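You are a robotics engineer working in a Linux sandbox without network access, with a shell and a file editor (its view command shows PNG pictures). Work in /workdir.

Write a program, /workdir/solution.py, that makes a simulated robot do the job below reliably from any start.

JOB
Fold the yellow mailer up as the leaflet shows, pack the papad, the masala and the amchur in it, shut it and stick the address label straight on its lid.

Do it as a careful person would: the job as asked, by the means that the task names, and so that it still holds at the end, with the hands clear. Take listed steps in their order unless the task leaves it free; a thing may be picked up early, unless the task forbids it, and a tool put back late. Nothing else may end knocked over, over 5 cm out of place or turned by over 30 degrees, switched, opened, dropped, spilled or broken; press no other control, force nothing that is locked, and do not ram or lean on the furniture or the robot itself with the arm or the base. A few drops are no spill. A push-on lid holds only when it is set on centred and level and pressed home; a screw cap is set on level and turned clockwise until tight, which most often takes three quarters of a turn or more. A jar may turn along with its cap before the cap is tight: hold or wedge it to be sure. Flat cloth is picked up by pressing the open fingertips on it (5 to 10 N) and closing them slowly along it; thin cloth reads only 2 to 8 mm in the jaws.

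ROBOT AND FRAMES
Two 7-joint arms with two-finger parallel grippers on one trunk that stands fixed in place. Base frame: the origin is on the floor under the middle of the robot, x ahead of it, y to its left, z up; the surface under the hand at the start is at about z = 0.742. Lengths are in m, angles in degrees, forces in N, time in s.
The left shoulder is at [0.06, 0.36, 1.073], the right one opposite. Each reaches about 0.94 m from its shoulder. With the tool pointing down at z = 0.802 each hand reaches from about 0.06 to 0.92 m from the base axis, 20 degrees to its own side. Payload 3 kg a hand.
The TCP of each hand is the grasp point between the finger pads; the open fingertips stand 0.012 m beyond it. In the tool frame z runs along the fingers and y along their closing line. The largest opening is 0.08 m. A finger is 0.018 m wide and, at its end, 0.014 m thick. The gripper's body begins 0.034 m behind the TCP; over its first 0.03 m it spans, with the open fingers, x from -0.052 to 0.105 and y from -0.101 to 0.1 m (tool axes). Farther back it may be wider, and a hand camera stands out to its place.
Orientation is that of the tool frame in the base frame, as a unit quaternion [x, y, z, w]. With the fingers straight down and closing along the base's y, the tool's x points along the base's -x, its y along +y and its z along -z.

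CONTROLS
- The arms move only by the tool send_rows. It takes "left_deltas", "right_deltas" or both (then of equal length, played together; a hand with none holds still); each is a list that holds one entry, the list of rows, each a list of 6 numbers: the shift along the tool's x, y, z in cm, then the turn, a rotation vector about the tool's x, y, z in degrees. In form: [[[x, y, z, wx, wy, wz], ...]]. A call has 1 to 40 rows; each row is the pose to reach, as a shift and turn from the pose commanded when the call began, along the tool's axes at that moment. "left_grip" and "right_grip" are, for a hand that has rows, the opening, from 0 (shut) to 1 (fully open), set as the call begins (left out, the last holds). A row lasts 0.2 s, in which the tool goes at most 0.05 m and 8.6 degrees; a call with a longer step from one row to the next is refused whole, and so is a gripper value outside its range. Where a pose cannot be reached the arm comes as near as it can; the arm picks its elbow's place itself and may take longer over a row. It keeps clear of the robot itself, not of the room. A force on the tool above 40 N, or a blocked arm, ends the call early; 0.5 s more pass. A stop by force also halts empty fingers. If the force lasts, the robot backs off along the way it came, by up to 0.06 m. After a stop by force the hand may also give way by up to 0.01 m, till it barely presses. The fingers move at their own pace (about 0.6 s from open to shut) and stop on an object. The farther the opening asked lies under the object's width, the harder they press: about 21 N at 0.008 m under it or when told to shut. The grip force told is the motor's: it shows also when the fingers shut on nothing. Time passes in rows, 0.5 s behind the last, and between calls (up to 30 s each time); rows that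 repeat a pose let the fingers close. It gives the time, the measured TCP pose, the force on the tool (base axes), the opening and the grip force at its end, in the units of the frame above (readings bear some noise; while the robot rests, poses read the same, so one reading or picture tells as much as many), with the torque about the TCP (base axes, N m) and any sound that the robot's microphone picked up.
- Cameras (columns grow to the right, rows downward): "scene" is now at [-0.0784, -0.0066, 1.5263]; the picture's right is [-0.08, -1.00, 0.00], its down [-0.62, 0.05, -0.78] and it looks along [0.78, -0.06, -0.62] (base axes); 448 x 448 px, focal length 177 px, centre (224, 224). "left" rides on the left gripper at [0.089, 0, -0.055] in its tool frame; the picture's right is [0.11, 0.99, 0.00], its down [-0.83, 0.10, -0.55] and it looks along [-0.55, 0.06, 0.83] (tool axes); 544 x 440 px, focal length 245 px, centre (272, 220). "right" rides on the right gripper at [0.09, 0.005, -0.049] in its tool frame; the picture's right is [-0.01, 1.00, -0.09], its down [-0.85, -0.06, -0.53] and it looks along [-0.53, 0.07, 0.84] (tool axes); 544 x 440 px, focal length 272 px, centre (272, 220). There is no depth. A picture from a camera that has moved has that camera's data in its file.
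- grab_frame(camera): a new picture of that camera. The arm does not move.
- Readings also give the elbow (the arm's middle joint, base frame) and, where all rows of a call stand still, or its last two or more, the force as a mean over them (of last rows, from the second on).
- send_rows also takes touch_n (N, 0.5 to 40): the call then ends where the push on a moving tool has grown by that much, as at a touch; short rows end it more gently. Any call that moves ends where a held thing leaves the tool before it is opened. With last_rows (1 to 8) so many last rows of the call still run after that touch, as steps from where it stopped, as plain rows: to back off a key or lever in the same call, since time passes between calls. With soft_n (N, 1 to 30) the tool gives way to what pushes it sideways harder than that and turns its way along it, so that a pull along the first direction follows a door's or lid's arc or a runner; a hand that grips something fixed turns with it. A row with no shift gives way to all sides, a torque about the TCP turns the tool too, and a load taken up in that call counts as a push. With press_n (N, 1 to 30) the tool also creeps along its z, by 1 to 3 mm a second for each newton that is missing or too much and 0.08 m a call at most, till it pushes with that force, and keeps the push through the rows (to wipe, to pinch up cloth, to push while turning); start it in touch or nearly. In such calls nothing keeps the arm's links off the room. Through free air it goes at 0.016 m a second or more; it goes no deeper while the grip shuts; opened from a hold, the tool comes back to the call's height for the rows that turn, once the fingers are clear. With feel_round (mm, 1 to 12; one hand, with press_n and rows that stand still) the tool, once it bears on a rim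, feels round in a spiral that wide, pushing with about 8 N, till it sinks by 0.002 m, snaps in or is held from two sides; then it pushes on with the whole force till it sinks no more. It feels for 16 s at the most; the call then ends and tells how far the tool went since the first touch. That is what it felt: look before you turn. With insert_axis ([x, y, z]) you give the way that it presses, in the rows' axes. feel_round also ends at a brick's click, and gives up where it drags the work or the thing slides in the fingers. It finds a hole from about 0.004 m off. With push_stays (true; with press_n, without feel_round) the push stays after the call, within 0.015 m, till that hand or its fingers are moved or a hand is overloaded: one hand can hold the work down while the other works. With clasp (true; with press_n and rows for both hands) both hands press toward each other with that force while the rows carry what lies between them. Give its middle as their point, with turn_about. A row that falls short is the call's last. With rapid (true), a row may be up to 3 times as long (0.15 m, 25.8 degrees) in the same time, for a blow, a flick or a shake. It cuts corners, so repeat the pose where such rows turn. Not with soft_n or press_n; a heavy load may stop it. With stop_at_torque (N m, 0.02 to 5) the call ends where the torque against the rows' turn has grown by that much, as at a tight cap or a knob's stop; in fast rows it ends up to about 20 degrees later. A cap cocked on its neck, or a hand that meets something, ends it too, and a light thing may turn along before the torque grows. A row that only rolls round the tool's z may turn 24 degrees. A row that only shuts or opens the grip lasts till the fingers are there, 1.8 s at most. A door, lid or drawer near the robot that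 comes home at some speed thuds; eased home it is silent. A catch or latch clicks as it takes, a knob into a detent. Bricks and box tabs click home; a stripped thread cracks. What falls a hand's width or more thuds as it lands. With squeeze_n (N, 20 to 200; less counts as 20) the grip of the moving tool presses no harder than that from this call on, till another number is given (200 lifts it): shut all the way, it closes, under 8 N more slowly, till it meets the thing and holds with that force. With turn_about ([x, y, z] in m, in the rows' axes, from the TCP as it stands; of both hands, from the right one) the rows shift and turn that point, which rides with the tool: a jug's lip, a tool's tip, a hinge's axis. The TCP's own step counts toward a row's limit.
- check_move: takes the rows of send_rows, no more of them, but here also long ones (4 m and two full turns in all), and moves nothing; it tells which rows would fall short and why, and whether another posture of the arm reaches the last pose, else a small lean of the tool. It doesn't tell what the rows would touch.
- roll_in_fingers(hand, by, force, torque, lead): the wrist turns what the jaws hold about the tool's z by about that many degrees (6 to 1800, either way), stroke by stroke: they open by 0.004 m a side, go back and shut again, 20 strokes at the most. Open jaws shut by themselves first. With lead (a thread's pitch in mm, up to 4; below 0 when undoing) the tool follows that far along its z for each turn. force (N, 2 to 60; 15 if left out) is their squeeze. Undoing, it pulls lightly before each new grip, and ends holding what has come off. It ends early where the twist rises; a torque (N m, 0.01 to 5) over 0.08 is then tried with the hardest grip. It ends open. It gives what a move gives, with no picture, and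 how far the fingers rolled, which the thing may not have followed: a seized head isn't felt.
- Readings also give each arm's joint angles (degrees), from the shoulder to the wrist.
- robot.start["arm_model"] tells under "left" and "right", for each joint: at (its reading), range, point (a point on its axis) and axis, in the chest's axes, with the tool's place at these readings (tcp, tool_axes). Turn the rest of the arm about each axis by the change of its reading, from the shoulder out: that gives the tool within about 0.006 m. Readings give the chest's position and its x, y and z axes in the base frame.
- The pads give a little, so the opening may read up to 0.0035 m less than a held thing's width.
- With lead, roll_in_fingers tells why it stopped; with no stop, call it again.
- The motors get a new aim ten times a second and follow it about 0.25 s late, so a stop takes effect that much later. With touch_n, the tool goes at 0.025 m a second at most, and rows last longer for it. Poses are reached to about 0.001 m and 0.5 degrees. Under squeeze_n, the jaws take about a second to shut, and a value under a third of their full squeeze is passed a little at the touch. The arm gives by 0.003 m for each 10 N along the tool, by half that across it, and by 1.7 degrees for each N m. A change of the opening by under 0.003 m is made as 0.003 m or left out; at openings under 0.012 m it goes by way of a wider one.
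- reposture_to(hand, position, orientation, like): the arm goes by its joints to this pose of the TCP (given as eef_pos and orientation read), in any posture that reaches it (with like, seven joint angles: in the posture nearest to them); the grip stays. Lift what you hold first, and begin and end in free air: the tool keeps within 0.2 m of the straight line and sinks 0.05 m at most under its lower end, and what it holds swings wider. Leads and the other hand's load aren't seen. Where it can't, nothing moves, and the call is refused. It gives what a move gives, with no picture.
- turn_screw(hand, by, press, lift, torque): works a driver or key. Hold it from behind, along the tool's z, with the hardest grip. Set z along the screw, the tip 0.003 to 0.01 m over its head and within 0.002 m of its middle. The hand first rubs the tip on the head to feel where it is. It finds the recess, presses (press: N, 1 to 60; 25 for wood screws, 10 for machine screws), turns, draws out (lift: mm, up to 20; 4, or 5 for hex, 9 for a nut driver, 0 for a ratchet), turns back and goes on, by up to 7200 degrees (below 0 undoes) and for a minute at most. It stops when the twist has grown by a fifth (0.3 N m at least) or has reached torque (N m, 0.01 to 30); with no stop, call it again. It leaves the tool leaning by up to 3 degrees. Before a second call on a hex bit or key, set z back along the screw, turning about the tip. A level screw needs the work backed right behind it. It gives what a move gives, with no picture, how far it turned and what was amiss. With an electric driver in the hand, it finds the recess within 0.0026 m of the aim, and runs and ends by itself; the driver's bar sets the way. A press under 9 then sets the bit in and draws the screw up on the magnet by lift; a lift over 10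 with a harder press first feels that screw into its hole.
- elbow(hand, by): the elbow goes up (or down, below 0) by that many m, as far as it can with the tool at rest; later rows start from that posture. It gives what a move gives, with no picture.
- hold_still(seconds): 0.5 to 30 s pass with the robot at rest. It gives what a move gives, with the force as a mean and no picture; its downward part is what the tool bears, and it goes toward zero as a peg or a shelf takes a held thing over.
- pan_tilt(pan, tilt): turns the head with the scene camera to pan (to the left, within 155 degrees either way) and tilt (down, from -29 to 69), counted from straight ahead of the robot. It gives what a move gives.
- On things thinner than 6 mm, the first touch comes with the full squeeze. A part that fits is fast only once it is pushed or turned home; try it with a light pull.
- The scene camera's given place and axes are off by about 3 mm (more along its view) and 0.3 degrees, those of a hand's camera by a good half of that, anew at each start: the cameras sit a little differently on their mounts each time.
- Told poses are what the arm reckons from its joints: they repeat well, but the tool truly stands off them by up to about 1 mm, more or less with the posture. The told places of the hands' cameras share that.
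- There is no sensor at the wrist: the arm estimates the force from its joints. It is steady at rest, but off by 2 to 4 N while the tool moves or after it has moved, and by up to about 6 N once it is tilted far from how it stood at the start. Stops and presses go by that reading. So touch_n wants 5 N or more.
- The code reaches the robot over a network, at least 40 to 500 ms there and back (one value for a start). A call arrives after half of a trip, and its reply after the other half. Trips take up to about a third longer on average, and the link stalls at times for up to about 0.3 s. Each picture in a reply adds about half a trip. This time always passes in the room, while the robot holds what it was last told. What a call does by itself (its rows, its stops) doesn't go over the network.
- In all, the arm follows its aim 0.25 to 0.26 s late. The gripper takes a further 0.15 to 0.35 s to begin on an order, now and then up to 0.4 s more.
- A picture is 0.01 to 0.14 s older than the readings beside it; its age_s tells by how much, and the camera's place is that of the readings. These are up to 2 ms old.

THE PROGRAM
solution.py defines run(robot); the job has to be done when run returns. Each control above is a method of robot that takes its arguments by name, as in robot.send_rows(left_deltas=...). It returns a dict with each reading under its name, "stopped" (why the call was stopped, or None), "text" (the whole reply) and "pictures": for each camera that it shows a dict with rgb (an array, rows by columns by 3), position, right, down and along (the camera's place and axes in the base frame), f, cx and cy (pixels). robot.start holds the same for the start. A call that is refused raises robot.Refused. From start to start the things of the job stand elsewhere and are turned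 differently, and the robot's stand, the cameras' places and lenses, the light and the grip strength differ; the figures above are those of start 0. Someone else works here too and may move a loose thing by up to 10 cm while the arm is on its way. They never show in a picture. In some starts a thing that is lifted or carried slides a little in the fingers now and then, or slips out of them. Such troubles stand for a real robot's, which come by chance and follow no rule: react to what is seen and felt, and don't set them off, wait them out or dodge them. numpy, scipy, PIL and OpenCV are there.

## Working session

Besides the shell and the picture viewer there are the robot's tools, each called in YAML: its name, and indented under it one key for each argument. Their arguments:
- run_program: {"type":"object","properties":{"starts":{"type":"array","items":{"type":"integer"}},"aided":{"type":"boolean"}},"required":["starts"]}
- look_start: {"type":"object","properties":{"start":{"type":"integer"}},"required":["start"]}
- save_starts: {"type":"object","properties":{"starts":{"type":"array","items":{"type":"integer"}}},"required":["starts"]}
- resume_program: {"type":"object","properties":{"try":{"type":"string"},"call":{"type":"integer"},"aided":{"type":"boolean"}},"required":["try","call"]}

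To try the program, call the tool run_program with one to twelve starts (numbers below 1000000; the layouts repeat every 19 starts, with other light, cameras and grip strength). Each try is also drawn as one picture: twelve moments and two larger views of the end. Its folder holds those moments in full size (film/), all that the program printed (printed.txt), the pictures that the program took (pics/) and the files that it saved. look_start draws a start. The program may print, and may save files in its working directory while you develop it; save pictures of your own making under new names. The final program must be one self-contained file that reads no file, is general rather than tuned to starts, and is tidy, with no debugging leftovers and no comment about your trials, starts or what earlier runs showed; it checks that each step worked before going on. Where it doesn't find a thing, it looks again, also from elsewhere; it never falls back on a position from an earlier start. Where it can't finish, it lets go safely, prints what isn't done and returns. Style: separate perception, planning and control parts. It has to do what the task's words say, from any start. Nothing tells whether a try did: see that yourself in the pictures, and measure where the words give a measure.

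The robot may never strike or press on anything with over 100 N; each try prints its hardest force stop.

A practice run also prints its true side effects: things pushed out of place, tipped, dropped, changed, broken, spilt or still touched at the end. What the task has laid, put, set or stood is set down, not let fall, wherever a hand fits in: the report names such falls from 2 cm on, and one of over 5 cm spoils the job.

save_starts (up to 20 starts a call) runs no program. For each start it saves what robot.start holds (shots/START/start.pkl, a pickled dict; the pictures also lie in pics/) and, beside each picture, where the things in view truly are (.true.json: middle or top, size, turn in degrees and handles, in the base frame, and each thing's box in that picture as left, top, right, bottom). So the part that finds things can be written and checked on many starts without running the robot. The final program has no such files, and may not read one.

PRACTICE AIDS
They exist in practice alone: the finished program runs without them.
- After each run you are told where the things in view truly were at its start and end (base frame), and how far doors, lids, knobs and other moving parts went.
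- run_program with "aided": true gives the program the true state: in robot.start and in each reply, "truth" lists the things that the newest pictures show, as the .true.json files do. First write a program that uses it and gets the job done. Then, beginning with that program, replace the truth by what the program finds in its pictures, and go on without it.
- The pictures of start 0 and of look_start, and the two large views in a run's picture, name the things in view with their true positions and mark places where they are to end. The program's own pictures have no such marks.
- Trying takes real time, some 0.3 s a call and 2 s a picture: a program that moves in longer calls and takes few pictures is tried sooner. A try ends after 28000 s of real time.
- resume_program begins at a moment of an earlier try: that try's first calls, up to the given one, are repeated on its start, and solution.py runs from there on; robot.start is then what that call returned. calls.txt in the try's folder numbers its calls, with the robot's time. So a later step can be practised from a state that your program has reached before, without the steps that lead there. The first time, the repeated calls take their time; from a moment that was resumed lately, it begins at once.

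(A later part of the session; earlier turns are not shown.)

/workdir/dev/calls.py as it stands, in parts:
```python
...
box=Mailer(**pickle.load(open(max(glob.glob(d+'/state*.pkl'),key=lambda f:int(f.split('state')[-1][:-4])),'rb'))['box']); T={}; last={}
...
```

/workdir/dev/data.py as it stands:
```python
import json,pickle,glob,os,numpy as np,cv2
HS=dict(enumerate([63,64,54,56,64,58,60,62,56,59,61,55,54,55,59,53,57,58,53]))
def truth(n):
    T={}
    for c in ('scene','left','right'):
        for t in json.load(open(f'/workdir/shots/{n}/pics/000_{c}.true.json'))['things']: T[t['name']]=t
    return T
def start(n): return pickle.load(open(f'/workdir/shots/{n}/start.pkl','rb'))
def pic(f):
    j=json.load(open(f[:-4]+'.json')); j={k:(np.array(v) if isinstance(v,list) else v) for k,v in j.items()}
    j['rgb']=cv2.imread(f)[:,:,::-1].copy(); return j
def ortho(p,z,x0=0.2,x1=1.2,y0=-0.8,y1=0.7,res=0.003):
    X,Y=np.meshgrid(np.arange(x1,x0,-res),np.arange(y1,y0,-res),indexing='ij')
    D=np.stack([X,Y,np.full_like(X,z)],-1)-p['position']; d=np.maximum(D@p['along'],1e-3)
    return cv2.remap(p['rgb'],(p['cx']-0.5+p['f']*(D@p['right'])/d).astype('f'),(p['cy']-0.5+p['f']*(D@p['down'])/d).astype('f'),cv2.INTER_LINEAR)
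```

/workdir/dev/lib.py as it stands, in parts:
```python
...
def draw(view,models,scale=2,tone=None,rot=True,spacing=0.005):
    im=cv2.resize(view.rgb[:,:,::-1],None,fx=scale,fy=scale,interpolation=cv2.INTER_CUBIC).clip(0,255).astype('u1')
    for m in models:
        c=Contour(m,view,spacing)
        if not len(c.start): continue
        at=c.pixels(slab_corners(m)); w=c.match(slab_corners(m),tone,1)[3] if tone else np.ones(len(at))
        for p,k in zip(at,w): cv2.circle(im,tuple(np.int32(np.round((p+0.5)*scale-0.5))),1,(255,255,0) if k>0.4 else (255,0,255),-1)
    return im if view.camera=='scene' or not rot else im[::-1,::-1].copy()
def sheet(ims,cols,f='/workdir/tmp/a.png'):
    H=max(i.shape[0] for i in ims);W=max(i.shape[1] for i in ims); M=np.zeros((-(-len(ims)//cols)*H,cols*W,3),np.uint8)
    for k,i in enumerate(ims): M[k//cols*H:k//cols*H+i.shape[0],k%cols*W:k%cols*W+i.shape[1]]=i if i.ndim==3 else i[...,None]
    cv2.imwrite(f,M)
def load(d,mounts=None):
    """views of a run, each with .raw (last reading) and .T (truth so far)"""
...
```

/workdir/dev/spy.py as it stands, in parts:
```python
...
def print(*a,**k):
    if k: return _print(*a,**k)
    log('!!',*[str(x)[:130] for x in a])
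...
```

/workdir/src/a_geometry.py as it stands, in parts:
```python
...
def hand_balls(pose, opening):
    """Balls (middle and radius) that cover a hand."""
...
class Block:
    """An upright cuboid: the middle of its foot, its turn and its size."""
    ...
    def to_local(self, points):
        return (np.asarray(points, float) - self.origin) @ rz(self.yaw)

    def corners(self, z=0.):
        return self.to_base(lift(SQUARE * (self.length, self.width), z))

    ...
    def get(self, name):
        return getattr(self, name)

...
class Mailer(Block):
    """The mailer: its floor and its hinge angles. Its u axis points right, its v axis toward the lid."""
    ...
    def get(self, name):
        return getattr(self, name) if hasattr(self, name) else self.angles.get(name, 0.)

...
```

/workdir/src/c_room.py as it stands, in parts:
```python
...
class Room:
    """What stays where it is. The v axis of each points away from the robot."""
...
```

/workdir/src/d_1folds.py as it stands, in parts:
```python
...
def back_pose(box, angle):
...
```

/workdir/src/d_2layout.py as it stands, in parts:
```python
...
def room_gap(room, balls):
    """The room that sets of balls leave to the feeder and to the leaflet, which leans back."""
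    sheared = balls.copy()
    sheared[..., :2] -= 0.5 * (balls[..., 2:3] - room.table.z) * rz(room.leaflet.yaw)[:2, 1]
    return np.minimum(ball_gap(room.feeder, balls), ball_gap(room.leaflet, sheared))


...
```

run_program:
  starts: [4,43,36,21,30]
  aided: true

```text
start 4: the program ran to its end; ended at 1388 s after 627 calls; force stops 1, the hardest at 40 N; side effects: none; picture: runs/077_start4/film.png
truly, at the start (base frame, m): yellow mailer middle [0.449, -0.037, 0.738], turned -79.0 degrees; papad middle [0.577, 0.329, 0.745], turned -80.0 degrees; yellow mailer inside top [0.454, -0.036, 0.739], turned -79.0 degrees; masala middle [0.659, 0.22, 0.747], turned -43.0 degrees; amchur middle [0.477, 0.308, 0.747], turned 34.0 degrees; address label middle [0.526, -0.348, 0.812], turned -70.0 degrees; yellow mailer right outer wall middle [0.474, -0.163, 0.738], turned to -0.0 degrees (shut 90.0, open 0.0); yellow mailer right back ear middle [0.555, -0.135, 0.738], turned to 0.0 degrees (shut 90.0, open 0.0); yellow mailer right wall top middle [0.481, -0.198, 0.738], turned to -0.0 degrees (shut 90.0, open 0.0); yellow mailer right inner wall middle [0.487, -0.232, 0.738], turned to -0.0 degrees (shut 90.0, open 0.0); yellow mailer back wall middle [0.534, -0.02, 0.738], turned to -0.0 degrees (shut 90.0, open 0.0); yellow mailer right front ear middle [0.389, -0.168, 0.738], turned to -0.0 degrees (shut 90.0, open 0.0); yellow mailer right lid wing middle [0.639, -0.111, 0.738], turned to 0.0 degrees (shut 90.0, open 0.0); label feeder middle [0.569, -0.333, 0.774], turned -70.0 degrees; yellow mailer front wall middle [0.365, -0.053, 0.738], turned to -0.0 degrees (shut 90.0, open 0.0); yellow mailer lid middle [0.617, -0.004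, 0.738], turned to -0.0 degrees (shut 90.0, open 0.0)
truly, at the end (base frame, m): yellow mailer middle [0.594, 0.1, 0.738], turned -70.0 degrees; papad middle [0.618, 0.05, 0.748], turned 20.0 degrees; address label middle [0.526, -0.348, 0.812], turned -70.0 degrees; yellow mailer right lid wing middle [0.619, 0.018, 0.813], turned to 89.0 degrees (shut 90.0, open 0.0); yellow mailer left lid wing middle [0.562, 0.179, 0.813], turned to 92.1 degrees (shut 90.0, open 0.0); yellow mailer left wall top middle [0.563, 0.188, 0.802], turned to 83.3 degrees (shut 90.0, open 0.0); yellow mailer right wall top middle [0.626, 0.012, 0.802], turned to 93.2 degrees (shut 90.0, open 0.0); yellow mailer tuck flap middle [0.539, 0.081, 0.85], turned to 61.9 degrees (shut 90.0, open 0.0); yellow mailer lid middle [0.604, 0.104, 0.832], turned to 53.5 degrees (shut 90.0, open 0.0); yellow mailer right outer wall middle [0.627, 0.009, 0.77], turned to 89.6 degrees (shut 90.0, open 0.0); yellow mailer left outer wall middle [0.562, 0.192, 0.77], turned to 89.6 degrees (shut 90.0, open 0.0); yellow mailer front wall middle [0.544, 0.082, 0.769], turned to 91.0 degrees (shut 90.0, open 0.0); label feeder middle [0.569, -0.333, 0.774], turned -70.0 degrees; mailer leaflet middle [0.88, 0.092, 0.869], turned -75.0 degrees
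truly, parts that move: yellow mailer right outer wall turns from 90 (shut) to 0 (open) degrees: -0 at the start, -1.5 to 90.4 on the way, 89.6 at the end; yellow mailer right back ear turns from 90 (shut) to 0 (open) degrees: 0 at the start, -6.7 to 135.2 on the way, 89.5 at the end; yellow mailer right wall top turns from 90 (shut) to 0 (open) degrees: -0 at the start, -0.1 to 99.4 on the way, 93.2 at the end; yellow mailer right inner wall turns from 90 (shut) to 0 (open) degrees: -0 at the start, -0 to 110.9 on the way, 86.1 at the end; yellow mailer back wall turns from 90 (shut) to 0 (open) degrees: -0 at the start, -0 to 91.2 on the way, 91.2 at the end; yellow mailer right front ear turns from 90 (shut) to 0 (open) degrees: -0 at the start, -12 to 138.9 on the way, 89.5 at the end; yellow mailer right lid wing turns from 90 (shut) to 0 (open) degrees: 0 at the start, 0 to 157.5 on the way, 89 at the end; yellow mailer front wall turns from 90 (shut) to 0 (open) degrees: -0 at the start, -0 to 140.7 on the way, 91 at the end

start 43: the program ran to its end; ended at 1251 s after 627 calls; force stops 2, the hardest at 40 N; side effects: none; picture: runs/077_start43/film.png
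truly, at the start (base frame, m): yellow mailer middle [0.464, -0.139, 0.745], turned -114.0 degrees; papad middle [0.498, 0.193, 0.752], turned -143.0 degrees; yellow mailer inside top [0.468, -0.141, 0.747], turned -114.0 degrees; masala middle [0.576, 0.148, 0.753], turned -70.0 degrees; amchur middle [0.711, 0.032, 0.754], turned 131.0 degrees; address label middle [0.599, -0.498, 0.819], turned -63.0 degrees; yellow mailer right back ear middle [0.491, -0.28, 0.745], turned to 0.0 degrees (shut 90.0, open 0.0); yellow mailer right lid wing middle [0.571, -0.304, 0.745], turned to 0.0 degrees (shut 90.0, open 0.0); yellow mailer back wall middle [0.54, -0.173, 0.745], turned to -0.0 degrees (shut 90.0, open 0.0); yellow mailer right outer wall middle [0.413, -0.255, 0.745], turned to -0.0 degrees (shut 90.0, open 0.0); yellow mailer lid middle [0.615, -0.206, 0.745], turned to -0.0 degrees (shut 90.0, open 0.0); yellow mailer right wall top middle [0.399, -0.284, 0.745], turned to 0.0 degrees (shut 90.0, open 0.0); yellow mailer right inner wall middle [0.387, -0.313, 0.745], turned to 0.0 degrees (shut 90.0, open 0.0); yellow mailer tuck flap middle [0.686, -0.238, 0.745], turned to -0.0 degrees (shut 90.0, open 0.0); yellow mailer right front ear middle [0.341, -0.214, 0.745], turned to -0.0 degrees (shut 90.0, open 0.0); label feeder middle [0.64, -0.477, 0.781], turned -63.0 degrees
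truly, at the end (base frame, m): yellow mailer middle [0.579, 0.005, 0.745], turned -72.0 degrees; papad middle [0.604, -0.048, 0.755], turned -162.0 degrees; amchur middle [0.598, 0.011, 0.757], turned -163.0 degrees; address label middle [0.599, -0.498, 0.819], turned -63.0 degrees; yellow mailer left lid wing middle [0.551, 0.087, 0.817], turned to 90.5 degrees (shut 90.0, open 0.0); yellow mailer right lid wing middle [0.603, -0.077, 0.817], turned to 91.3 degrees (shut 90.0, open 0.0); yellow mailer left wall top middle [0.551, 0.095, 0.804], turned to 78.8 degrees (shut 90.0, open 0.0); yellow mailer right wall top middle [0.608, -0.085, 0.803], turned to 93.8 degrees (shut 90.0, open 0.0); yellow mailer tuck flap middle [0.526, -0.011, 0.854], turned to 59.4 degrees (shut 90.0, open 0.0); yellow mailer lid middle [0.589, 0.008, 0.834], turned to 53.1 degrees (shut 90.0, open 0.0); yellow mailer left outer wall middle [0.55, 0.099, 0.774], turned to 89.6 degrees (shut 90.0, open 0.0); yellow mailer right outer wall middle [0.609, -0.088, 0.774], turned to 89.5 degrees (shut 90.0, open 0.0); yellow mailer front wall middle [0.528, -0.011, 0.774], turned to 91.0 degrees (shut 90.0, open 0.0); mailer leaflet middle [0.896, -0.19, 0.877], turned -101.0 degrees; label feeder middle [0.64, -0.477, 0.781], turned -63.0 degrees
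truly, parts that move: yellow mailer right back ear turns from 90 (shut) to 0 (open) degrees: 0 at the start, -6.7 to 134.6 on the way, 89.5 at the end; yellow mailer right lid wing turns from 90 (shut) to 0 (open) degrees: 0 at the start, 0 to 154.7 on the way, 91.3 at the end; yellow mailer back wall turns from 90 (shut) to 0 (open) degrees: -0 at the start, -0 to 91.4 on the way, 91.3 at the end; yellow mailer right outer wall turns from 90 (shut) to 0 (open) degrees: -0 at the start, -0.8 to 90.4 on the way, 89.5 at the end; yellow mailer lid turns from 90 (shut) to 0 (open) degrees: -0 at the start, -1.9 to 86.3 on the way, 53.1 at the end; yellow mailer right wall top turns from 90 (shut) to 0 (open) degrees: 0 at the start, -0.2 to 99.3 on the way, 93.8 at the end; yellow mailer right inner wall turns from 90 (shut) to 0 (open) degrees: 0 at the start, 0 to 109.3 on the way, 85.4 at the end; yellow mailer tuck flap turns from 90 (shut) to 0 (open) degrees: -0 at the start, -0 to 125.1 on the way, 59.4 at the end

start 36: the program ran to its end; ended at 1215 s after 640 calls; force stops 0; side effects: none; picture: runs/077_start36/film.png
truly, at the start (base frame, m): yellow mailer middle [0.421, -0.297, 0.748], turned -85.0 degrees; papad middle [0.637, -0.011, 0.756], turned -112.0 degrees; yellow mailer inside top [0.426, -0.297, 0.749], turned -85.0 degrees; masala middle [0.548, -0.099, 0.757], turned 20.0 degrees; amchur middle [0.563, 0.06, 0.757], turned -123.0 degrees; address label middle [0.411, -0.587, 0.822], turned -130.0 degrees; yellow mailer right inner wall middle [0.437, -0.48, 0.748], turned to -0.0 degrees (shut 90.0, open 0.0); yellow mailer right wall top middle [0.435, -0.449, 0.748], turned to -0.0 degrees (shut 90.0,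 open 0.0); yellow mailer right back ear middle [0.513, -0.402, 0.748], turned to 0.0 degrees (shut 90.0, open 0.0); label feeder middle [0.446, -0.617, 0.784], turned -130.0 degrees; yellow mailer right outer wall middle [0.432, -0.417, 0.748], turned to -0.0 degrees (shut 90.0, open 0.0); yellow mailer right lid wing middle [0.596, -0.384, 0.748], turned to 0.0 degrees (shut 90.0, open 0.0); yellow mailer right front ear middle [0.349, -0.416, 0.748], turned to -0.0 degrees (shut 90.0, open 0.0); yellow mailer left inner wall middle [0.405, -0.114, 0.748], turned to -0.0 degrees (shut 90.0, open 0.0); yellow mailer back wall middle [0.505, -0.29, 0.748], turned to -0.0 degrees (shut 90.0, open 0.0); yellow mailer left wall top middle [0.408, -0.145, 0.748], turned to -0.0 degrees (shut 90.0, open 0.0)
truly, at the end (base frame, m): yellow mailer middle [0.581, -0.027, 0.748], turned -69.0 degrees; papad middle [0.594, -0.073, 0.759], turned 21.0 degrees; yellow mailer inside top [0.585, -0.025, 0.749], turned -69.0 degrees; masala middle [0.562, 0.02, 0.76], turned 20.0 degrees; amchur middle [0.578, -0.03, 0.76], turned 21.0 degrees; address label middle [0.411, -0.587, 0.822], turned -130.0 degrees; yellow mailer left lid wing middle [0.551, 0.047, 0.82], turned to 92.0 degrees (shut 90.0, open 0.0); yellow mailer right lid wing middle [0.607, -0.102, 0.82], turned to 92.0 degrees (shut 90.0, open 0.0); yellow mailer left wall top middle [0.55, 0.056, 0.806], turned to 79.5 degrees (shut 90.0, open 0.0); yellow mailer tuck flap middle [0.529, -0.047, 0.858], turned to 59.7 degrees (shut 90.0, open 0.0); yellow mailer right wall top middle [0.612, -0.11, 0.805], turned to 87.6 degrees (shut 90.0, open 0.0); yellow mailer lid middle [0.591, -0.023, 0.837], turned to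 52.9 degrees (shut 90.0, open 0.0); yellow mailer left outer wall middle [0.549, 0.059, 0.777], turned to 89.6 degrees (shut 90.0, open 0.0); yellow mailer right outer wall middle [0.614, -0.113, 0.777], turned to 89.5 degrees (shut 90.0, open 0.0); mailer leaflet middle [0.809, -0.316, 0.879], turned -100.0 degrees; yellow mailer front wall middle [0.53, -0.046, 0.776], turned to 90.9 degrees (shut 90.0, open 0.0)
truly, parts that move: yellow mailer right inner wall turns from 90 (shut) to 0 (open) degrees: -0 at the start, -0 to 130.8 on the way, 91.7 at the end; yellow mailer right wall top turns from 90 (shut) to 0 (open) degrees: -0 at the start, -0.2 to 89.5 on the way, 87.6 at the end; yellow mailer right back ear turns from 90 (shut) to 0 (open) degrees: 0 at the start, -6.4 to 137.4 on the way, 89.5 at the end; yellow mailer right outer wall turns from 90 (shut) to 0 (open) degrees: -0 at the start, -1.2 to 90.5 on the way, 89.5 at the end; yellow mailer right lid wing turns from 90 (shut) to 0 (open) degrees: 0 at the start, 0 to 155.4 on the way, 92 at the end; yellow mailer right front ear turns from 90 (shut) to 0 (open) degrees: -0 at the start, -12.9 to 139.2 on the way, 89.5 at the end; yellow mailer left inner wall turns from 90 (shut) to 0 (open) degrees: -0 at the start, -0 to 129.2 on the way, 99.6 at the end; yellow mailer back wall turns from 90 (shut) to 0 (open) degrees: -0 at the start, -0 to 91.3 on the way, 90.8 at the end

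start 21: the program ran to its end; ended at 1063 s after 586 calls; force stops 0; side effects: none; picture: runs/077_start21/film.png
truly, at the start (base frame, m): yellow mailer middle [0.556, -0.086, 0.736], turned -105.0 degrees; papad middle [0.75, 0.143, 0.743], turned 168.0 degrees; yellow mailer inside top [0.56, -0.087, 0.737], turned -105.0 degrees; masala middle [0.517, 0.314, 0.745], turned 95.0 degrees; amchur middle [0.418, 0.195, 0.744], turned 73.0 degrees; address label middle [0.656, -0.448, 0.81], turned -117.0 degrees; yellow mailer right inner wall middle [0.509, -0.261, 0.736], turned to 0.0 degrees (shut 90.0, open 0.0); yellow mailer right wall top middle [0.516, -0.233, 0.736], turned to -0.0 degrees (shut 90.0, open 0.0); yellow mailer right back ear middle [0.6, -0.215, 0.736], turned to 0.0 degrees (shut 90.0, open 0.0); yellow mailer right outer wall middle [0.524, -0.204, 0.736], turned to -0.0 degrees (shut 90.0, open 0.0); yellow mailer right lid wing middle [0.677, -0.225, 0.736], turned to 0.0 degrees (shut 90.0, open 0.0); yellow mailer right front ear middle [0.453, -0.176, 0.736], turned to -0.0 degrees (shut 90.0, open 0.0); yellow mailer back wall middle [0.631, -0.106, 0.736], turned to -0.0 degrees (shut 90.0, open 0.0); yellow mailer lid middle [0.704, -0.126, 0.736], turned to -0.0 degrees (shut 90.0, open 0.0); yellow mailer front wall middle [0.482, -0.066, 0.736], turned to 0.0 degrees (shut 90.0, open 0.0); label feeder middle [0.697, -0.469, 0.772], turned -117.0 degrees
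truly, at the end (base frame, m): yellow mailer middle [0.593, -0.026, 0.736], turned -77.0 degrees; papad middle [0.612, -0.086, 0.746], turned -166.0 degrees; masala middle [0.591, 0.032, 0.748], turned -168.0 degrees; amchur middle [0.612, -0.023, 0.747], turned -167.0 degrees; address label middle [0.656, -0.448, 0.81], turned -117.0 degrees; yellow mailer left lid wing middle [0.572, 0.055, 0.803], turned to 88.9 degrees (shut 90.0, open 0.0); yellow mailer right lid wing middle [0.611, -0.109, 0.803], turned to 88.7 degrees (shut 90.0, open 0.0); yellow mailer left wall top middle [0.572, 0.063, 0.79], turned to 81.8 degrees (shut 90.0, open 0.0); yellow mailer right wall top middle [0.614, -0.116, 0.789], turned to 93.7 degrees (shut 90.0, open 0.0); yellow mailer tuck flap middle [0.543, -0.038, 0.838], turned to 59.4 degrees (shut 90.0, open 0.0); yellow mailer left outer wall middle [0.571, 0.066, 0.763], turned to 89.5 degrees (shut 90.0, open 0.0); yellow mailer lid middle [0.603, -0.024, 0.818], turned to 52.5 degrees (shut 90.0, open 0.0); yellow mailer right outer wall middle [0.615, -0.119, 0.763], turned to 89.5 degrees (shut 90.0, open 0.0); yellow mailer front wall middle [0.544, -0.038, 0.762], turned to 90.9 degrees (shut 90.0, open 0.0); label feeder middle [0.697, -0.469, 0.772], turned -117.0 degrees; mailer leaflet middle [0.933, -0.119, 0.867], turned -82.0 degrees
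truly, parts that move: yellow mailer right inner wall turns from 90 (shut) to 0 (open) degrees: 0 at the start, 0 to 111.4 on the way, 85.5 at the end; yellow mailer right wall top turns from 90 (shut) to 0 (open) degrees: -0 at the start, -0.2 to 95.2 on the way, 93.7 at the end; yellow mailer right back ear turns from 90 (shut) to 0 (open) degrees: 0 at the start, -6.9 to 137.3 on the way, 89.4 at the end; yellow mailer right outer wall turns from 90 (shut) to 0 (open) degrees: -0 at the start, -1.3 to 90.5 on the way, 89.5 at the end; yellow mailer right lid wing turns from 90 (shut) to 0 (open) degrees: 0 at the start, 0 to 150.9 on the way, 88.7 at the end; yellow mailer right front ear turns from 90 (shut) to 0 (open) degrees: -0 at the start, -9.9 to 139.8 on the way, 89.4 at the end; yellow mailer back wall turns from 90 (shut) to 0 (open) degrees: -0 at the start, -0 to 91.4 on the way, 91.2 at the end; yellow mailer lid turns from 90 (shut) to 0 (open) degrees: -0 at the start, -1.2 to 86.2 on the way, 52.5 at the end

start 30: the program ran to its end; ended at 1183 s after 616 calls; force stops 0; side effects: none; picture: runs/077_start30/film.png
truly, at the start (base frame, m): yellow mailer middle [0.6, -0.261, 0.74], turned 27.0 degrees; papad middle [0.69, 0.031, 0.748], turned 87.0 degrees; yellow mailer inside top [0.599, -0.257, 0.741], turned 27.0 degrees; masala middle [0.817, 0.105, 0.749], turned -166.0 degrees; amchur middle [0.78, -0.087, 0.748], turned 135.0 degrees; address label middle [0.629, -0.625, 0.814], turned -101.0 degrees; yellow mailer tuck flap middle [0.494, -0.05, 0.74], turned to -0.0 degrees (shut 90.0, open 0.0); yellow mailer left front ear middle [0.541, -0.38, 0.74], turned to -0.0 degrees (shut 90.0, open 0.0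); yellow mailer left inner wall middle [0.442, -0.341, 0.74], turned to -0.0 degrees (shut 90.0, open 0.0); yellow mailer left wall top middle [0.47, -0.327, 0.74], turned to -0.0 degrees (shut 90.0, open 0.0); yellow mailer left outer wall middle [0.497, -0.313, 0.74], turned to -0.0 degrees (shut 90.0, open 0.0); yellow mailer lid middle [0.528, -0.118, 0.74], turned to -0.0 degrees (shut 90.0, open 0.0); yellow mailer right lid wing middle [0.614, -0.074, 0.74], turned to 0.0 degrees (shut 90.0, open 0.0); label feeder middle [0.674, -0.633, 0.776], turned -101.0 degrees; yellow mailer front wall middle [0.637, -0.333, 0.74], turned to 0.0 degrees (shut 90.0, open 0.0); yellow mailer left lid wing middle [0.442, -0.161, 0.74], turned to 0.0 degrees (shut 90.0, open 0.0)
truly, at the end (base frame, m): yellow mailer middle [0.636, -0.049, 0.74], turned -71.0 degrees; papad middle [0.656, -0.09, 0.751], turned 20.0 degrees; yellow mailer inside top [0.64, -0.048, 0.741], turned -71.0 degrees; masala middle [0.63, 0.0, 0.752], turned -161.0 degrees; amchur middle [0.655, -0.042, 0.751], turned -160.0 degrees; address label middle [0.629, -0.625, 0.814], turned -101.0 degrees; yellow mailer left lid wing middle [0.61, 0.022, 0.809], turned to 91.1 degrees (shut 90.0, open 0.0); yellow mailer right lid wing middle [0.66, -0.121, 0.809], turned to 91.1 degrees (shut 90.0, open 0.0); yellow mailer left wall top middle [0.609, 0.03, 0.796], turned to 81.1 degrees (shut 90.0, open 0.0); yellow mailer tuck flap middle [0.586, -0.067, 0.846], turned to 59.6 degrees (shut 90.0, open 0.0); yellow mailer right wall top middle [0.664, -0.129, 0.795], turned to 93.7 degrees (shut 90.0, open 0.0); yellow mailer lid middle [0.646, -0.046, 0.826], turned to 52.9 degrees (shut 90.0,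 open 0.0); yellow mailer left outer wall middle [0.608, 0.034, 0.768], turned to 89.6 degrees (shut 90.0, open 0.0); yellow mailer right outer wall middle [0.665, -0.132, 0.768], turned to 89.5 degrees (shut 90.0, open 0.0); yellow mailer front wall middle [0.586, -0.066, 0.767], turned to 90.9 degrees (shut 90.0, open 0.0); mailer leaflet middle [0.936, -0.303, 0.871], turned -99.0 degrees
truly, parts that move: yellow mailer tuck flap turns from 90 (shut) to 0 (open) degrees: -0 at the start, -0 to 125.6 on the way, 59.6 at the end; yellow mailer left front ear turns from 90 (shut) to 0 (open) degrees: -0 at the start, -11.5 to 138.1 on the way, 89.5 at the end; yellow mailer left inner wall turns from 90 (shut) to 0 (open) degrees: -0 at the start, -0 to 131.2 on the way, 98 at the end; yellow mailer left wall top turns from 90 (shut) to 0 (open) degrees: -0 at the start, -0.1 to 81.4 on the way, 81.1 at the end; yellow mailer left outer wall turns from 90 (shut) to 0 (open) degrees: -0 at the start, -0 to 90.6 on the way, 89.6 at the end; yellow mailer lid turns from 90 (shut) to 0 (open) degrees: -0 at the start, -1.7 to 86.3 on the way, 52.9 at the end; yellow mailer right lid wing turns from 90 (shut) to 0 (open) degrees: 0 at the start, 0 to 153.4 on the way, 91.1 at the end; yellow mailer front wall turns from 90 (shut) to 0 (open) degrees: 0 at the start, 0 to 140.2 on the way, 90.9 at the end
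```

```bash
cd /workdir; for s in 4 43 36 21 30; do echo --- $s; sed -n '/^== 4 /,/^== 5 /p;/^== 18 /,/^== 19 /p' runs/077_start$s/log.txt | grep -v '^  ' | sed -E 's/ (lr|rr|ri)=[0-9]+\/90//g' | cut -c1-110; tail -1 runs/077_start$s/log.txt; done
```

```text
--- 4
== 4 @141 t=296 fold_back
[146] ready 0.6,-0.4,-0.4 q0.87
[152] fold_back 0.4,-0.6,-0.5 q0.82 ba=-0/-0
## cut at 54
!! While trying to fold up the back wall: test
[165] watch -0.4,-1.5,-0.1 q0.63 tilt 12 ba=-1/-1 li=1/1
[169] ready -0.6,-0.2,-0.2 q0.56 tilt 12 lfe=-1/4
[175] fold_back -0.2,-0.6,-0.3 q0.80 ba=12/11
[182] fold_back -0.1,0.0,0.3 q0.79 ba=40/40
[194] watch 0.3,-0.8,-0.3 q0.84 ba=81/81 li=5/6
== 5 @194 t=439 drag
== 18 @558 t=1204 tuck
[562] ready 0.5,-1.1,-0.2 q0.66 li=96/90
## cut at 7
!! While trying to shut the lid: test
[574] watch -0.7,-0.6,0.0 q0.70 li=22/23 fl=77/83 li=96/90
[578] ready -0.7,-1.2,0.0 q0.74 fl=77/81 li=96/90
[586] watch 0.4,0.1,0.2 q0.68 li=16/15 fl=62/68 li=96/90
[600] watch -0.8,2.0,-0.5 q0.71 li=53/56 rw=89/94 li=96/90
[604] ready -0.7,-0.7,-0.2 q0.74 rw=89/94 li=96/90
[613] watch -0.3,-0.3,0.6 q0.80 li=43/43 li=96/90
[627] watch 0.2,0.3,0.0 q0.58 li=54/81
FAILED shut the lid
FAILED shut the lid
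--- 43
== 4 @142 t=272 fold_back
[147] ready -1.0,-0.3,0.5 q0.75
[153] fold_back -1.9,0.3,0.2 q0.81 ba=-0/0
## cut at 42
[159] STOP ['go_+3', 'fold_back+10'] in row 16 (right hand): the force on the tool passed its limit at 4
!! While trying to fold up the back wall: stopped in row 16 (right hand): the force on the tool passed its lim
[167] watch -1.6,-1.5,0.0 q0.71 tilt 7 fr=83/93 ba=-1/-1 li=0/0
[171] ready -2.4,-4.6,-0.1 q0.62 tilt 7
[177] fold_back -1.5,-0.5,-0.2 q0.79 fr=83/90 ba=8/7
[178] STOP ['go_+6', 'fold_back+10'] in row 23 (right hand): the force on the tool passed its limit at 4
!! While trying to fold up the back wall: stopped in row 23 (right hand): the force on the tool passed its lim
[186] watch -1.5,-0.7,0.3 q0.67 tilt 7 fr=83/94 ba=-1/-1 li=1/1
[190] ready -2.2,-3.8,0.2 q0.62 tilt 7
[196] fold_back -1.4,-0.6,0.1 q0.79 fr=83/90 ba=8/7
[203] fold_back -0.4,0.4,-0.0 q0.72 ba=41/41
[215] watch -1.1,0.0,-0.4 q0.76 ba=81/81 li=4/5
== 5 @215 t=436 drag
== 18 @558 t=1084 tuck
[562] ready -1.1,-0.1,0.1 q0.69 li=100/90
## cut at 9
!! While trying to shut the lid: test
[574] watch -1.3,0.5,0.2 q0.55 li=26/91 fl=74/81 li=100/90
[578] ready -0.7,0.1,0.3 q0.72 fl=74/79 li=100/90
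[586] watch -2.0,-0.4,0.5 q0.71 li=19/18 fl=59/65 li=100/90
[600] watch -2.0,0.7,-0.3 q0.62 li=51/112 fl=64/81 li=100/90
[604] ready -1.1,0.2,0.1 q0.77 li=100/90
[613] watch -1.4,0.1,0.2 q0.77 li=41/41 li=100/90
[627] watch -1.6,0.0,0.4 q0.54 li=53/84 fl=59/69
FAILED shut the lid
FAILED shut the lid
--- 36
== 4 @133 t=252 fold_back
[138] ready -0.6,0.6,0.4 q0.84
[144] fold_back -0.4,-0.3,0.3 q0.78 ba=-0/-0
## cut at 46
!! While trying to fold up the back wall: test
[158] watch -0.6,-1.5,0.0 q0.71 tilt 8 fr=84/93 ba=-0/-0 li=0/0
[162] ready -1.0,-5.2,0.0 q0.60 tilt 8
[168] fold_back -0.5,-0.9,-0.1 q0.77 fr=84/89 ba=9/9
[175] fold_back -0.2,-0.2,-0.4 q0.73 ba=41/42
[187] watch -0.7,-0.1,0.2 q0.78 ba=81/81 li=6/6
== 5 @187 t=376 drag
== 18 @571 t=1056 tuck
[575] ready -0.6,-0.6,-0.3 q0.70 li=100/90
## cut at 11
!! While trying to shut the lid: test
[587] watch -1.2,0.5,-0.3 q0.61 li=31/91 fl=75/82 li=100/90
[591] ready -0.9,0.2,-0.3 q0.76 li=100/90
[599] watch -1.0,0.3,-0.3 q0.71 li=23/22 fl=60/67 li=100/90
[613] watch -1.6,-0.3,-0.2 q0.50 li=47/90 li=100/90
[617] ready -1.5,-0.6,-0.3 q0.77 li=100/90
[626] watch -1.0,-0.3,-0.1 q0.71 li=36/35 fl=67/73 li=100/90
[640] watch -0.8,0.4,0.2 q0.76 li=53/54 li=100/90
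FAILED shut the lid
FAILED shut the lid
--- 21
== 4 @128 t=220 fold_back
[133] ready 1.1,0.7,0.1 q0.84
[139] fold_back 0.7,-0.6,0.1 q0.79 ba=0/-0
## cut at 54
!! While trying to fold up the back wall: test
[153] watch 0.5,-0.8,-0.3 q0.64 tilt 12 ba=-1/-1 li=1/1
[157] ready 0.5,-0.1,-0.3 q0.54 tilt 12
[163] fold_back 0.1,-0.5,-0.4 q0.77 ba=12/11
[170] fold_back 0.5,0.1,0.6 q0.72 ba=42/42
[182] watch 0.9,0.1,0.1 q0.78 ba=81/81 li=1/3
== 5 @182 t=338 drag
== 18 @516 t=909 tuck
[521] ready -0.9,0.2,0.5 q0.65 li=97/90
## cut at 9
!! While trying to shut the lid: test
[526] STOP ['withdraw+6'] in row 5 (right hand): the held thing left the tool; the commanded 
[534] watch 0.2,0.4,0.3 q0.63 li=26/94 fl=74/82 li=97/90
[538] ready -0.3,0.2,0.3 q0.69 li=97/90
[546] watch 0.4,-0.1,-0.5 q0.72 li=19/17 fl=60/67 li=97/90
[560] watch 1.3,3.8,0.1 q0.68 fr=91/96 li=51/55 li=97/90
[564] ready 0.1,-0.5,0.1 q0.75 fl=61/65 lw=89/93 li=97/90
[572] watch 0.9,0.4,0.3 q0.81 li=41/41 rw=89/94 li=97/90
[586] watch -1.1,1.3,-0.6 q0.54 li=52/85 fl=59/67 rw=89/94
FAILED shut the lid
FAILED shut the lid
--- 30
== 4 @154 t=284 fold_back
[159] ready -0.1,0.3,0.1 q0.83
[165] fold_back -0.6,-0.5,-0.1 q0.75 ba=0/-0
## cut at 46
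!! While trying to fold up the back wall: test
[179] watch -0.4,-0.5,-0.2 q0.71 tilt 8 fr=83/93 ba=-1/-1 li=1/1
[183] ready -0.6,-4.6,-0.1 q0.56 tilt 8
[189] fold_back -0.5,-0.6,-0.3 q0.78 fr=83/95 ba=10/8
[196] fold_back 0.3,0.2,-0.4 q0.67 ba=41/42
[208] watch -0.2,0.6,0.1 q0.77 ba=80/80 li=5/6
== 5 @208 t=410 drag
== 18 @546 t=1018 tuck
[551] ready -0.8,0.4,0.3 q0.62 fl=74/79 li=98/90
## cut at 7
!! While trying to shut the lid: test
[563] watch -0.6,0.2,0.7 q0.50 li=20/95 fl=74/83 li=98/90
[567] ready -0.3,-0.3,0.4 q0.67 fl=74/79 li=98/90
[575] watch -0.1,-0.6,-0.3 q0.67 li=15/14 fl=60/64 li=98/90
[589] watch -1.8,1.1,-0.8 q0.47 li=52/86 fl=61/71 li=98/90
[593] ready -0.3,0.5,-0.4 q0.71 fl=61/65 li=98/90
[602] watch -0.1,-0.1,-0.3 q0.74 li=40/39 li=98/90
[616] watch -1.1,0.5,-0.2 q0.47 li=53/86 fl=60/71 li=98/90
FAILED shut the lid
FAILED shut the lid
```

```bash
cd /workdir && grep -h -E "watch .* li=(5|6|7|8|9|10|11|12)/" runs/07[247]_*/log.txt | grep fl= | grep -o -E "li=[0-9]+/[0-9]+ fl=[0-9]+/[0-9]+" | tr '\n' ';'; echo; python3 dev/calls.py 077_43 158 160 lrj | cut -c1-200;  python3 dev/calls.py 077_43 178 179 lrj | cut -c1-200; python3 dev/calls.py 077_43 197 198 lrj | cut -c1-200; python3 - <<'E'
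exec(open('/workdir/dev/lib.py').read())
import pickle
d=pickle.load(open('/workdir/runs/077_start43/state4.pkl','rb')); box=Mailer(**d['box']); room=Room(*[Block(**b) for b in d['room']])
print((box.to_local(room.leaflet.corners())*1000).round()); print({k:(box.to_local(Block(**c).origin)*1000).round() for k,c in d['cartons'].items()})
print([(a,round(room_gap(room,hand_balls(back_pose(box,a),0))*1000)) for a in range(2,70,6)])
V=load('/workdir/runs/075_start43'); sheet([draw(v,[],1) for v in V[3:6]],3)
E
```

```text
li=6/7 fl=75/78;li=8/7 fl=75/78;li=11/12 fl=77/81;li=10/11 fl=74/78;li=6/7 fl=75/78;li=6/6 fl=75/78;li=11/12 fl=74/79;li=8/8 fl=74/78;li=10/11 fl=76/80;li=8/9 fl=76/79;li=12/12 fl=75/79;li=9/10 fl=77/80;li=10/10 fl=76/80;li=8/9 fl=77/81;li=11/11 fl=72/76;li=6/6 fl=74/77;li=10/10 fl=76/79;li=9/10 fl=74/77;li=7/7 fl=74/78;li=10/10 fl=74/78;li=10/10 fl=75/78;li=9/10 fl=77/81;li=8/9 fl=74/76;
L/2 97.5 W/2 54.5 H 58.2
158 go_+6 l:-111.2,229.9,39.8 F-0,-1,-2 w0.0/21 j-24,63,52,88,-57,57,-11 r:49.8,-12.6,2.7 F1,-0,14 w80.1/0 j-9,46,40,118,-48,38,51 M-2,-1 t0 b=7 f=83
159 go_+3 l:-109.0,179.4,91.9 F-0,2,-1 w0.0/21 j-44,71,69,100,-45,54,-33 r:49.3,-12.8,3.7 F-0,2,3 w79.8/0 j-9,45,40,118,-48,38,50 M-2,-2 t1 b=32 llw=3 l=10 STOP
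160 withdraw+6 l:-108.2,178.0,162.3 F1,-1,-1 w0.0/21 j-46,66,74,101,-40,58,-32 r:49.4,-12.6,2.8 F-2,2,2 w80.1/0 j-9,45,40,118,-48,38,51 M-2,0 t0 b=8 llw=1
L/2 97.5 W/2 54.5 H 58.2
178 go_+6 l:-106.8,180.4,88.7 F-1,1,-1 w0.0/22 j-44,72,69,101,-45,52,-32 r:50.9,-7.5,4.1 F-0,-2,4 w79.8/0 j-9,46,40,117,-47,38,49 M-2,-2 t1 b=32 f=83 llw=3 l=9 STOP
179 withdraw+6 l:-107.0,180.2,158.6 F1,-1,-1 w0.0/21 j-47,67,75,102,-42,58,-31 r:51.0,-7.4,2.6 F-2,-0,-0 w80.1/0 j-9,46,40,117,-47,38,49 M-2,-1 t0 b=8 llw=1 l=-2
L/2 97.5 W/2 54.5 H 58.2
197 go_+6 l:-105.5,79.4,133.8 F1,2,-1 w0.0/21 j-55,65,76,122,-49,47,-29 r:50.9,-6.8,2.4 F-0,-1,17 w79.8/0 j-8,45,39,117,-47,37,48 b=79 f=83 llw=3 l=9
198 wait+1 l:-105.5,79.6,133.9 F1,2,-1 w0.0/21 j-55,66,76,122,-48,47,-29 r:50.9,-6.8,2.4 F-0,-1,17 w79.8/0 j-8,45,39,117,-47,37,48
[[ 42. 318.   0.]
 [423. 142.   0.]
 [490. 287.   0.]
 [109. 464.   0.]]
{'papad': array([-187.,  265.,    0.]), 'masala': array([-194.,  153.,    0.]), 'amchur': array([-81., 315.,   0.])}
[(2, 156), (8, 164), (14, 178), (20, 187), (26, 194), (32, 199), (38, 204), (44, 212), (50, 221), (56, 229), (62, 238), (68, 248)]
```

View /workdir/tmp/a.png

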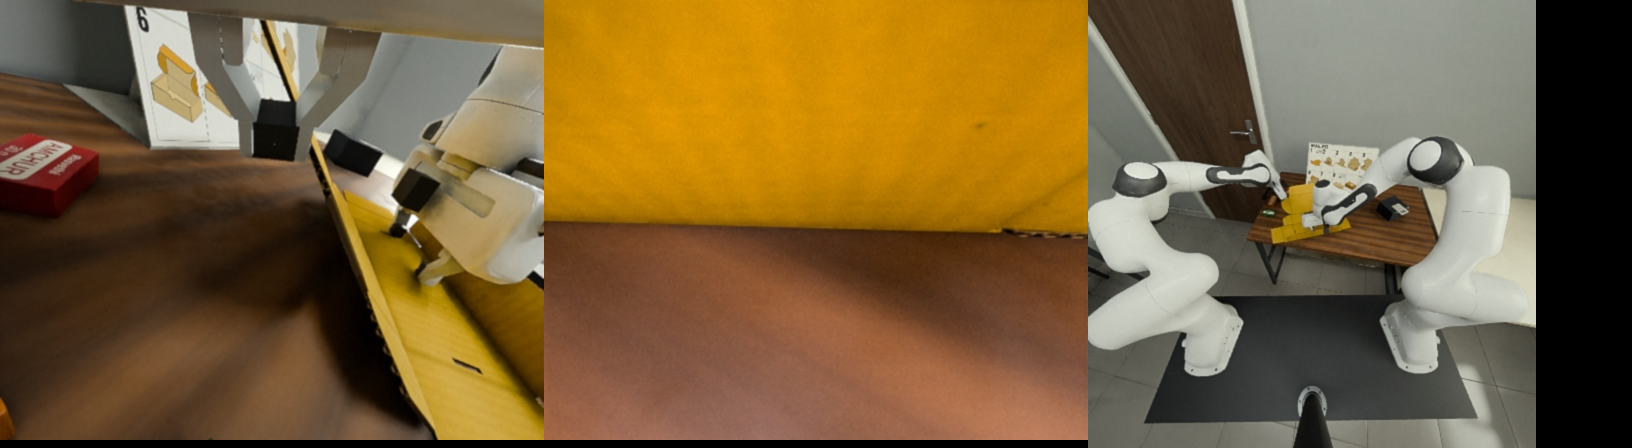

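```bash
cd /workdir && python3 - <<'E'
import json,glob,re,numpy as np
for d in sorted(glob.glob('/workdir/runs/07[2-7]_start*')):
    try: R=[json.loads(l) for l in open(d+'/raw.jsonl')]
    except Exception: continue
    for r in R:
        s=r.get('stopped') or ''
        if 'limit' in s: print(d[-11:],r['n'],r['where'][:2],re.findall(r'row \d+ \(\w+|at \d+ N',s),'L',np.round(r['left_joint angles']).astype(int),np.round(r['left_force']).astype(int),'R',np.round(r['right_joint angles']).astype(int),np.round(r['right_force']).astype(int),r['right_gripper_width'])
E
for r in runs/07[2-4]_*; do python3 - $r <<'E'
import sys,pickle
try: b=pickle.load(open(sys.argv[1]+'/state4.pkl','rb'))['box']; print(sys.argv[1][-2:],round(b['length']*500,1),end='; ')
except Exception: pass
E
done
```

```text
072_start37 310 ['clicks+3', 'lock+15'] ['row 10 (right', 'at 44 N'] L [-68  25  84 148 -43  37  22] [0 2 1] R [ -5  41  34 116 -53  42  51] [-3  0  3] 0.0139
/072_start4 164 ['swing_ear+8', 'fold_ear+11'] ['row 13 (right', 'at 42 N'] L [-14  36  35 135 -55  24  93] [0 0 2] R [-29  52  42 112 -49  14 -11] [ 2 -1  2] 0.08
/072_start4 183 ['swing_ear+4', 'fold_ear+15'] ['row 9 (right', 'at 40 N'] L [ -7  29  33 136 -92   9 105] [-1  1  4] R [-38  27  48 137 -42  31  30] [0 0 0] 0.08
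/072_start4 202 ['swing_ear+4', 'fold_ear+15'] ['row 11 (right', 'at 40 N'] L [ -9  29  36 136 -92  11 105] [-1  0  1] R [-31  24  42 138 -38  29  40] [2 0 2] 0.08
/072_start4 221 ['swing_ear+4', 'fold_ear+15'] ['row 9 (right', 'at 65 N'] L [-11  30  37 136 -91  12 103] [ 0 -1  2] R [-36  27  47 137 -41  31  30] [-2  0  1] 0.08
073_start36 78 ['slide+11', 'drag+9'] ['row 16 (right', 'at 40 N'] L [ -6  48  45 123 -60  26  -8] [0 1 1] R [-44  35  44 147 -63  15 -34] [-3  1 -2] 0.0083
073_start38 277 ['roll_side+10'] ['row 3 (left', 'at 50 N'] L [ 36  35   4 107  -4  38  68] [-1  1  6] R [-48  48  55 126 -41  27 -22] [ 0 -2  2] 0.0799
/073_start4 343 ['roll_side+10'] ['row 3 (right', 'at 49 N'] L [-34  32  40 140 -94   6  82] [-1  2  4] R [  0  46  40 103 -42  47  43] [-1  1  6] 0.0442
/073_start4 376 ['roll_side+10'] ['row 2 (right', 'at 51 N'] L [-44  37  49 140 -94  13  78] [1 0 5] R [  3  45  37 103 -39  45  41] [0 0 4] 0.044
073_start41 280 ['clicks+3', 'lock+15'] ['row 7 (right', 'at 40 N'] L [-88  25  91 155 -47  34   8] [1 1 0] R [  0  43  37 117 -53  44  66] [0 1 1] 0.0134
074_start34 344 ['clicks+3', 'lock+15'] ['row 10 (right', 'at 46 N'] L [-79  23 100 157 -43  35  28] [-1  0  0] R [-10  32  36 133 -57  35  60] [0 0 0] 0.0132
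/074_start4 78 ['slide+11', 'drag+9'] ['row 7 (right', 'at 40 N'] L [-21  41  40 134 -57  18 -26] [0 1 1] R [-21  43  42 133 -61  20 -18] [ 0 -1  1] 0.009
/074_start4 88 ['slide+11', 'drag+9'] ['row 9 (right', 'at 40 N'] L [-23  36  35 140 -51  12 -31] [-1 -1  1] R [-12  46  41 126 -55  23 -22] [ 0 -2  2] 0.008
074_start43 145 ['fold_back+8'] ['row 17 (right', 'at 40 N'] L [-43  71  68 100 -44  53 -33] [ 1  0 -1] R [-10  45  40 118 -48  38  50] [0 2 3] 0.0798
074_start43 146 ['withdraw+6'] ['row 3 (right', 'at 40 N'] L [-44  70  70 101 -43  54 -33] [ 0 -2  0] R [ -9  45  40 118 -48  38  50] [2 3 1] 0.0801
/077_start4 98 ['go_+6', 'pry+5'] ['row 4 (left', 'at 40 N'] L [-16  41  42 130 -32  33  68] [ 0 -1  1] R [-21  51  60 143 -82  43  -1] [0 1 0] 0.08
077_start43 159 ['go_+3', 'fold_back+10'] ['row 16 (right', 'at 40 N'] L [-44  71  69 100 -45  54 -33] [ 2  0 -1] R [ -9  45  40 118 -48  38  50] [2 1 3] 0.0798
077_start43 178 ['go_+6', 'fold_back+10'] ['row 23 (right', 'at 40 N'] L [-44  72  69 101 -45  52 -32] [ 0  1 -1] R [ -9  46  40 117 -47  38  49] [-2  0  4] 0.0798
13 85.4; t2 95.5; 25 94.8; 26 81.8; 27 82.2; 31 95.2; 33 90.4; 35 81.7; 37 82.2; t4 96.5; 21 95.3; 22 88.6; 29 85.0; 30 87.5; 34 92.9; 36 91.6; 38 94.6; t4 96.5; 41 88.6; t7 82.0; 28 84.1; 32 85.6; 34 92.7; 38 94.5; 39 88.0; t4 96.5; 43 97.5; 44 94.8; 46 82.2; 50 95.2; 54 81.6; 56 82.2; 
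```

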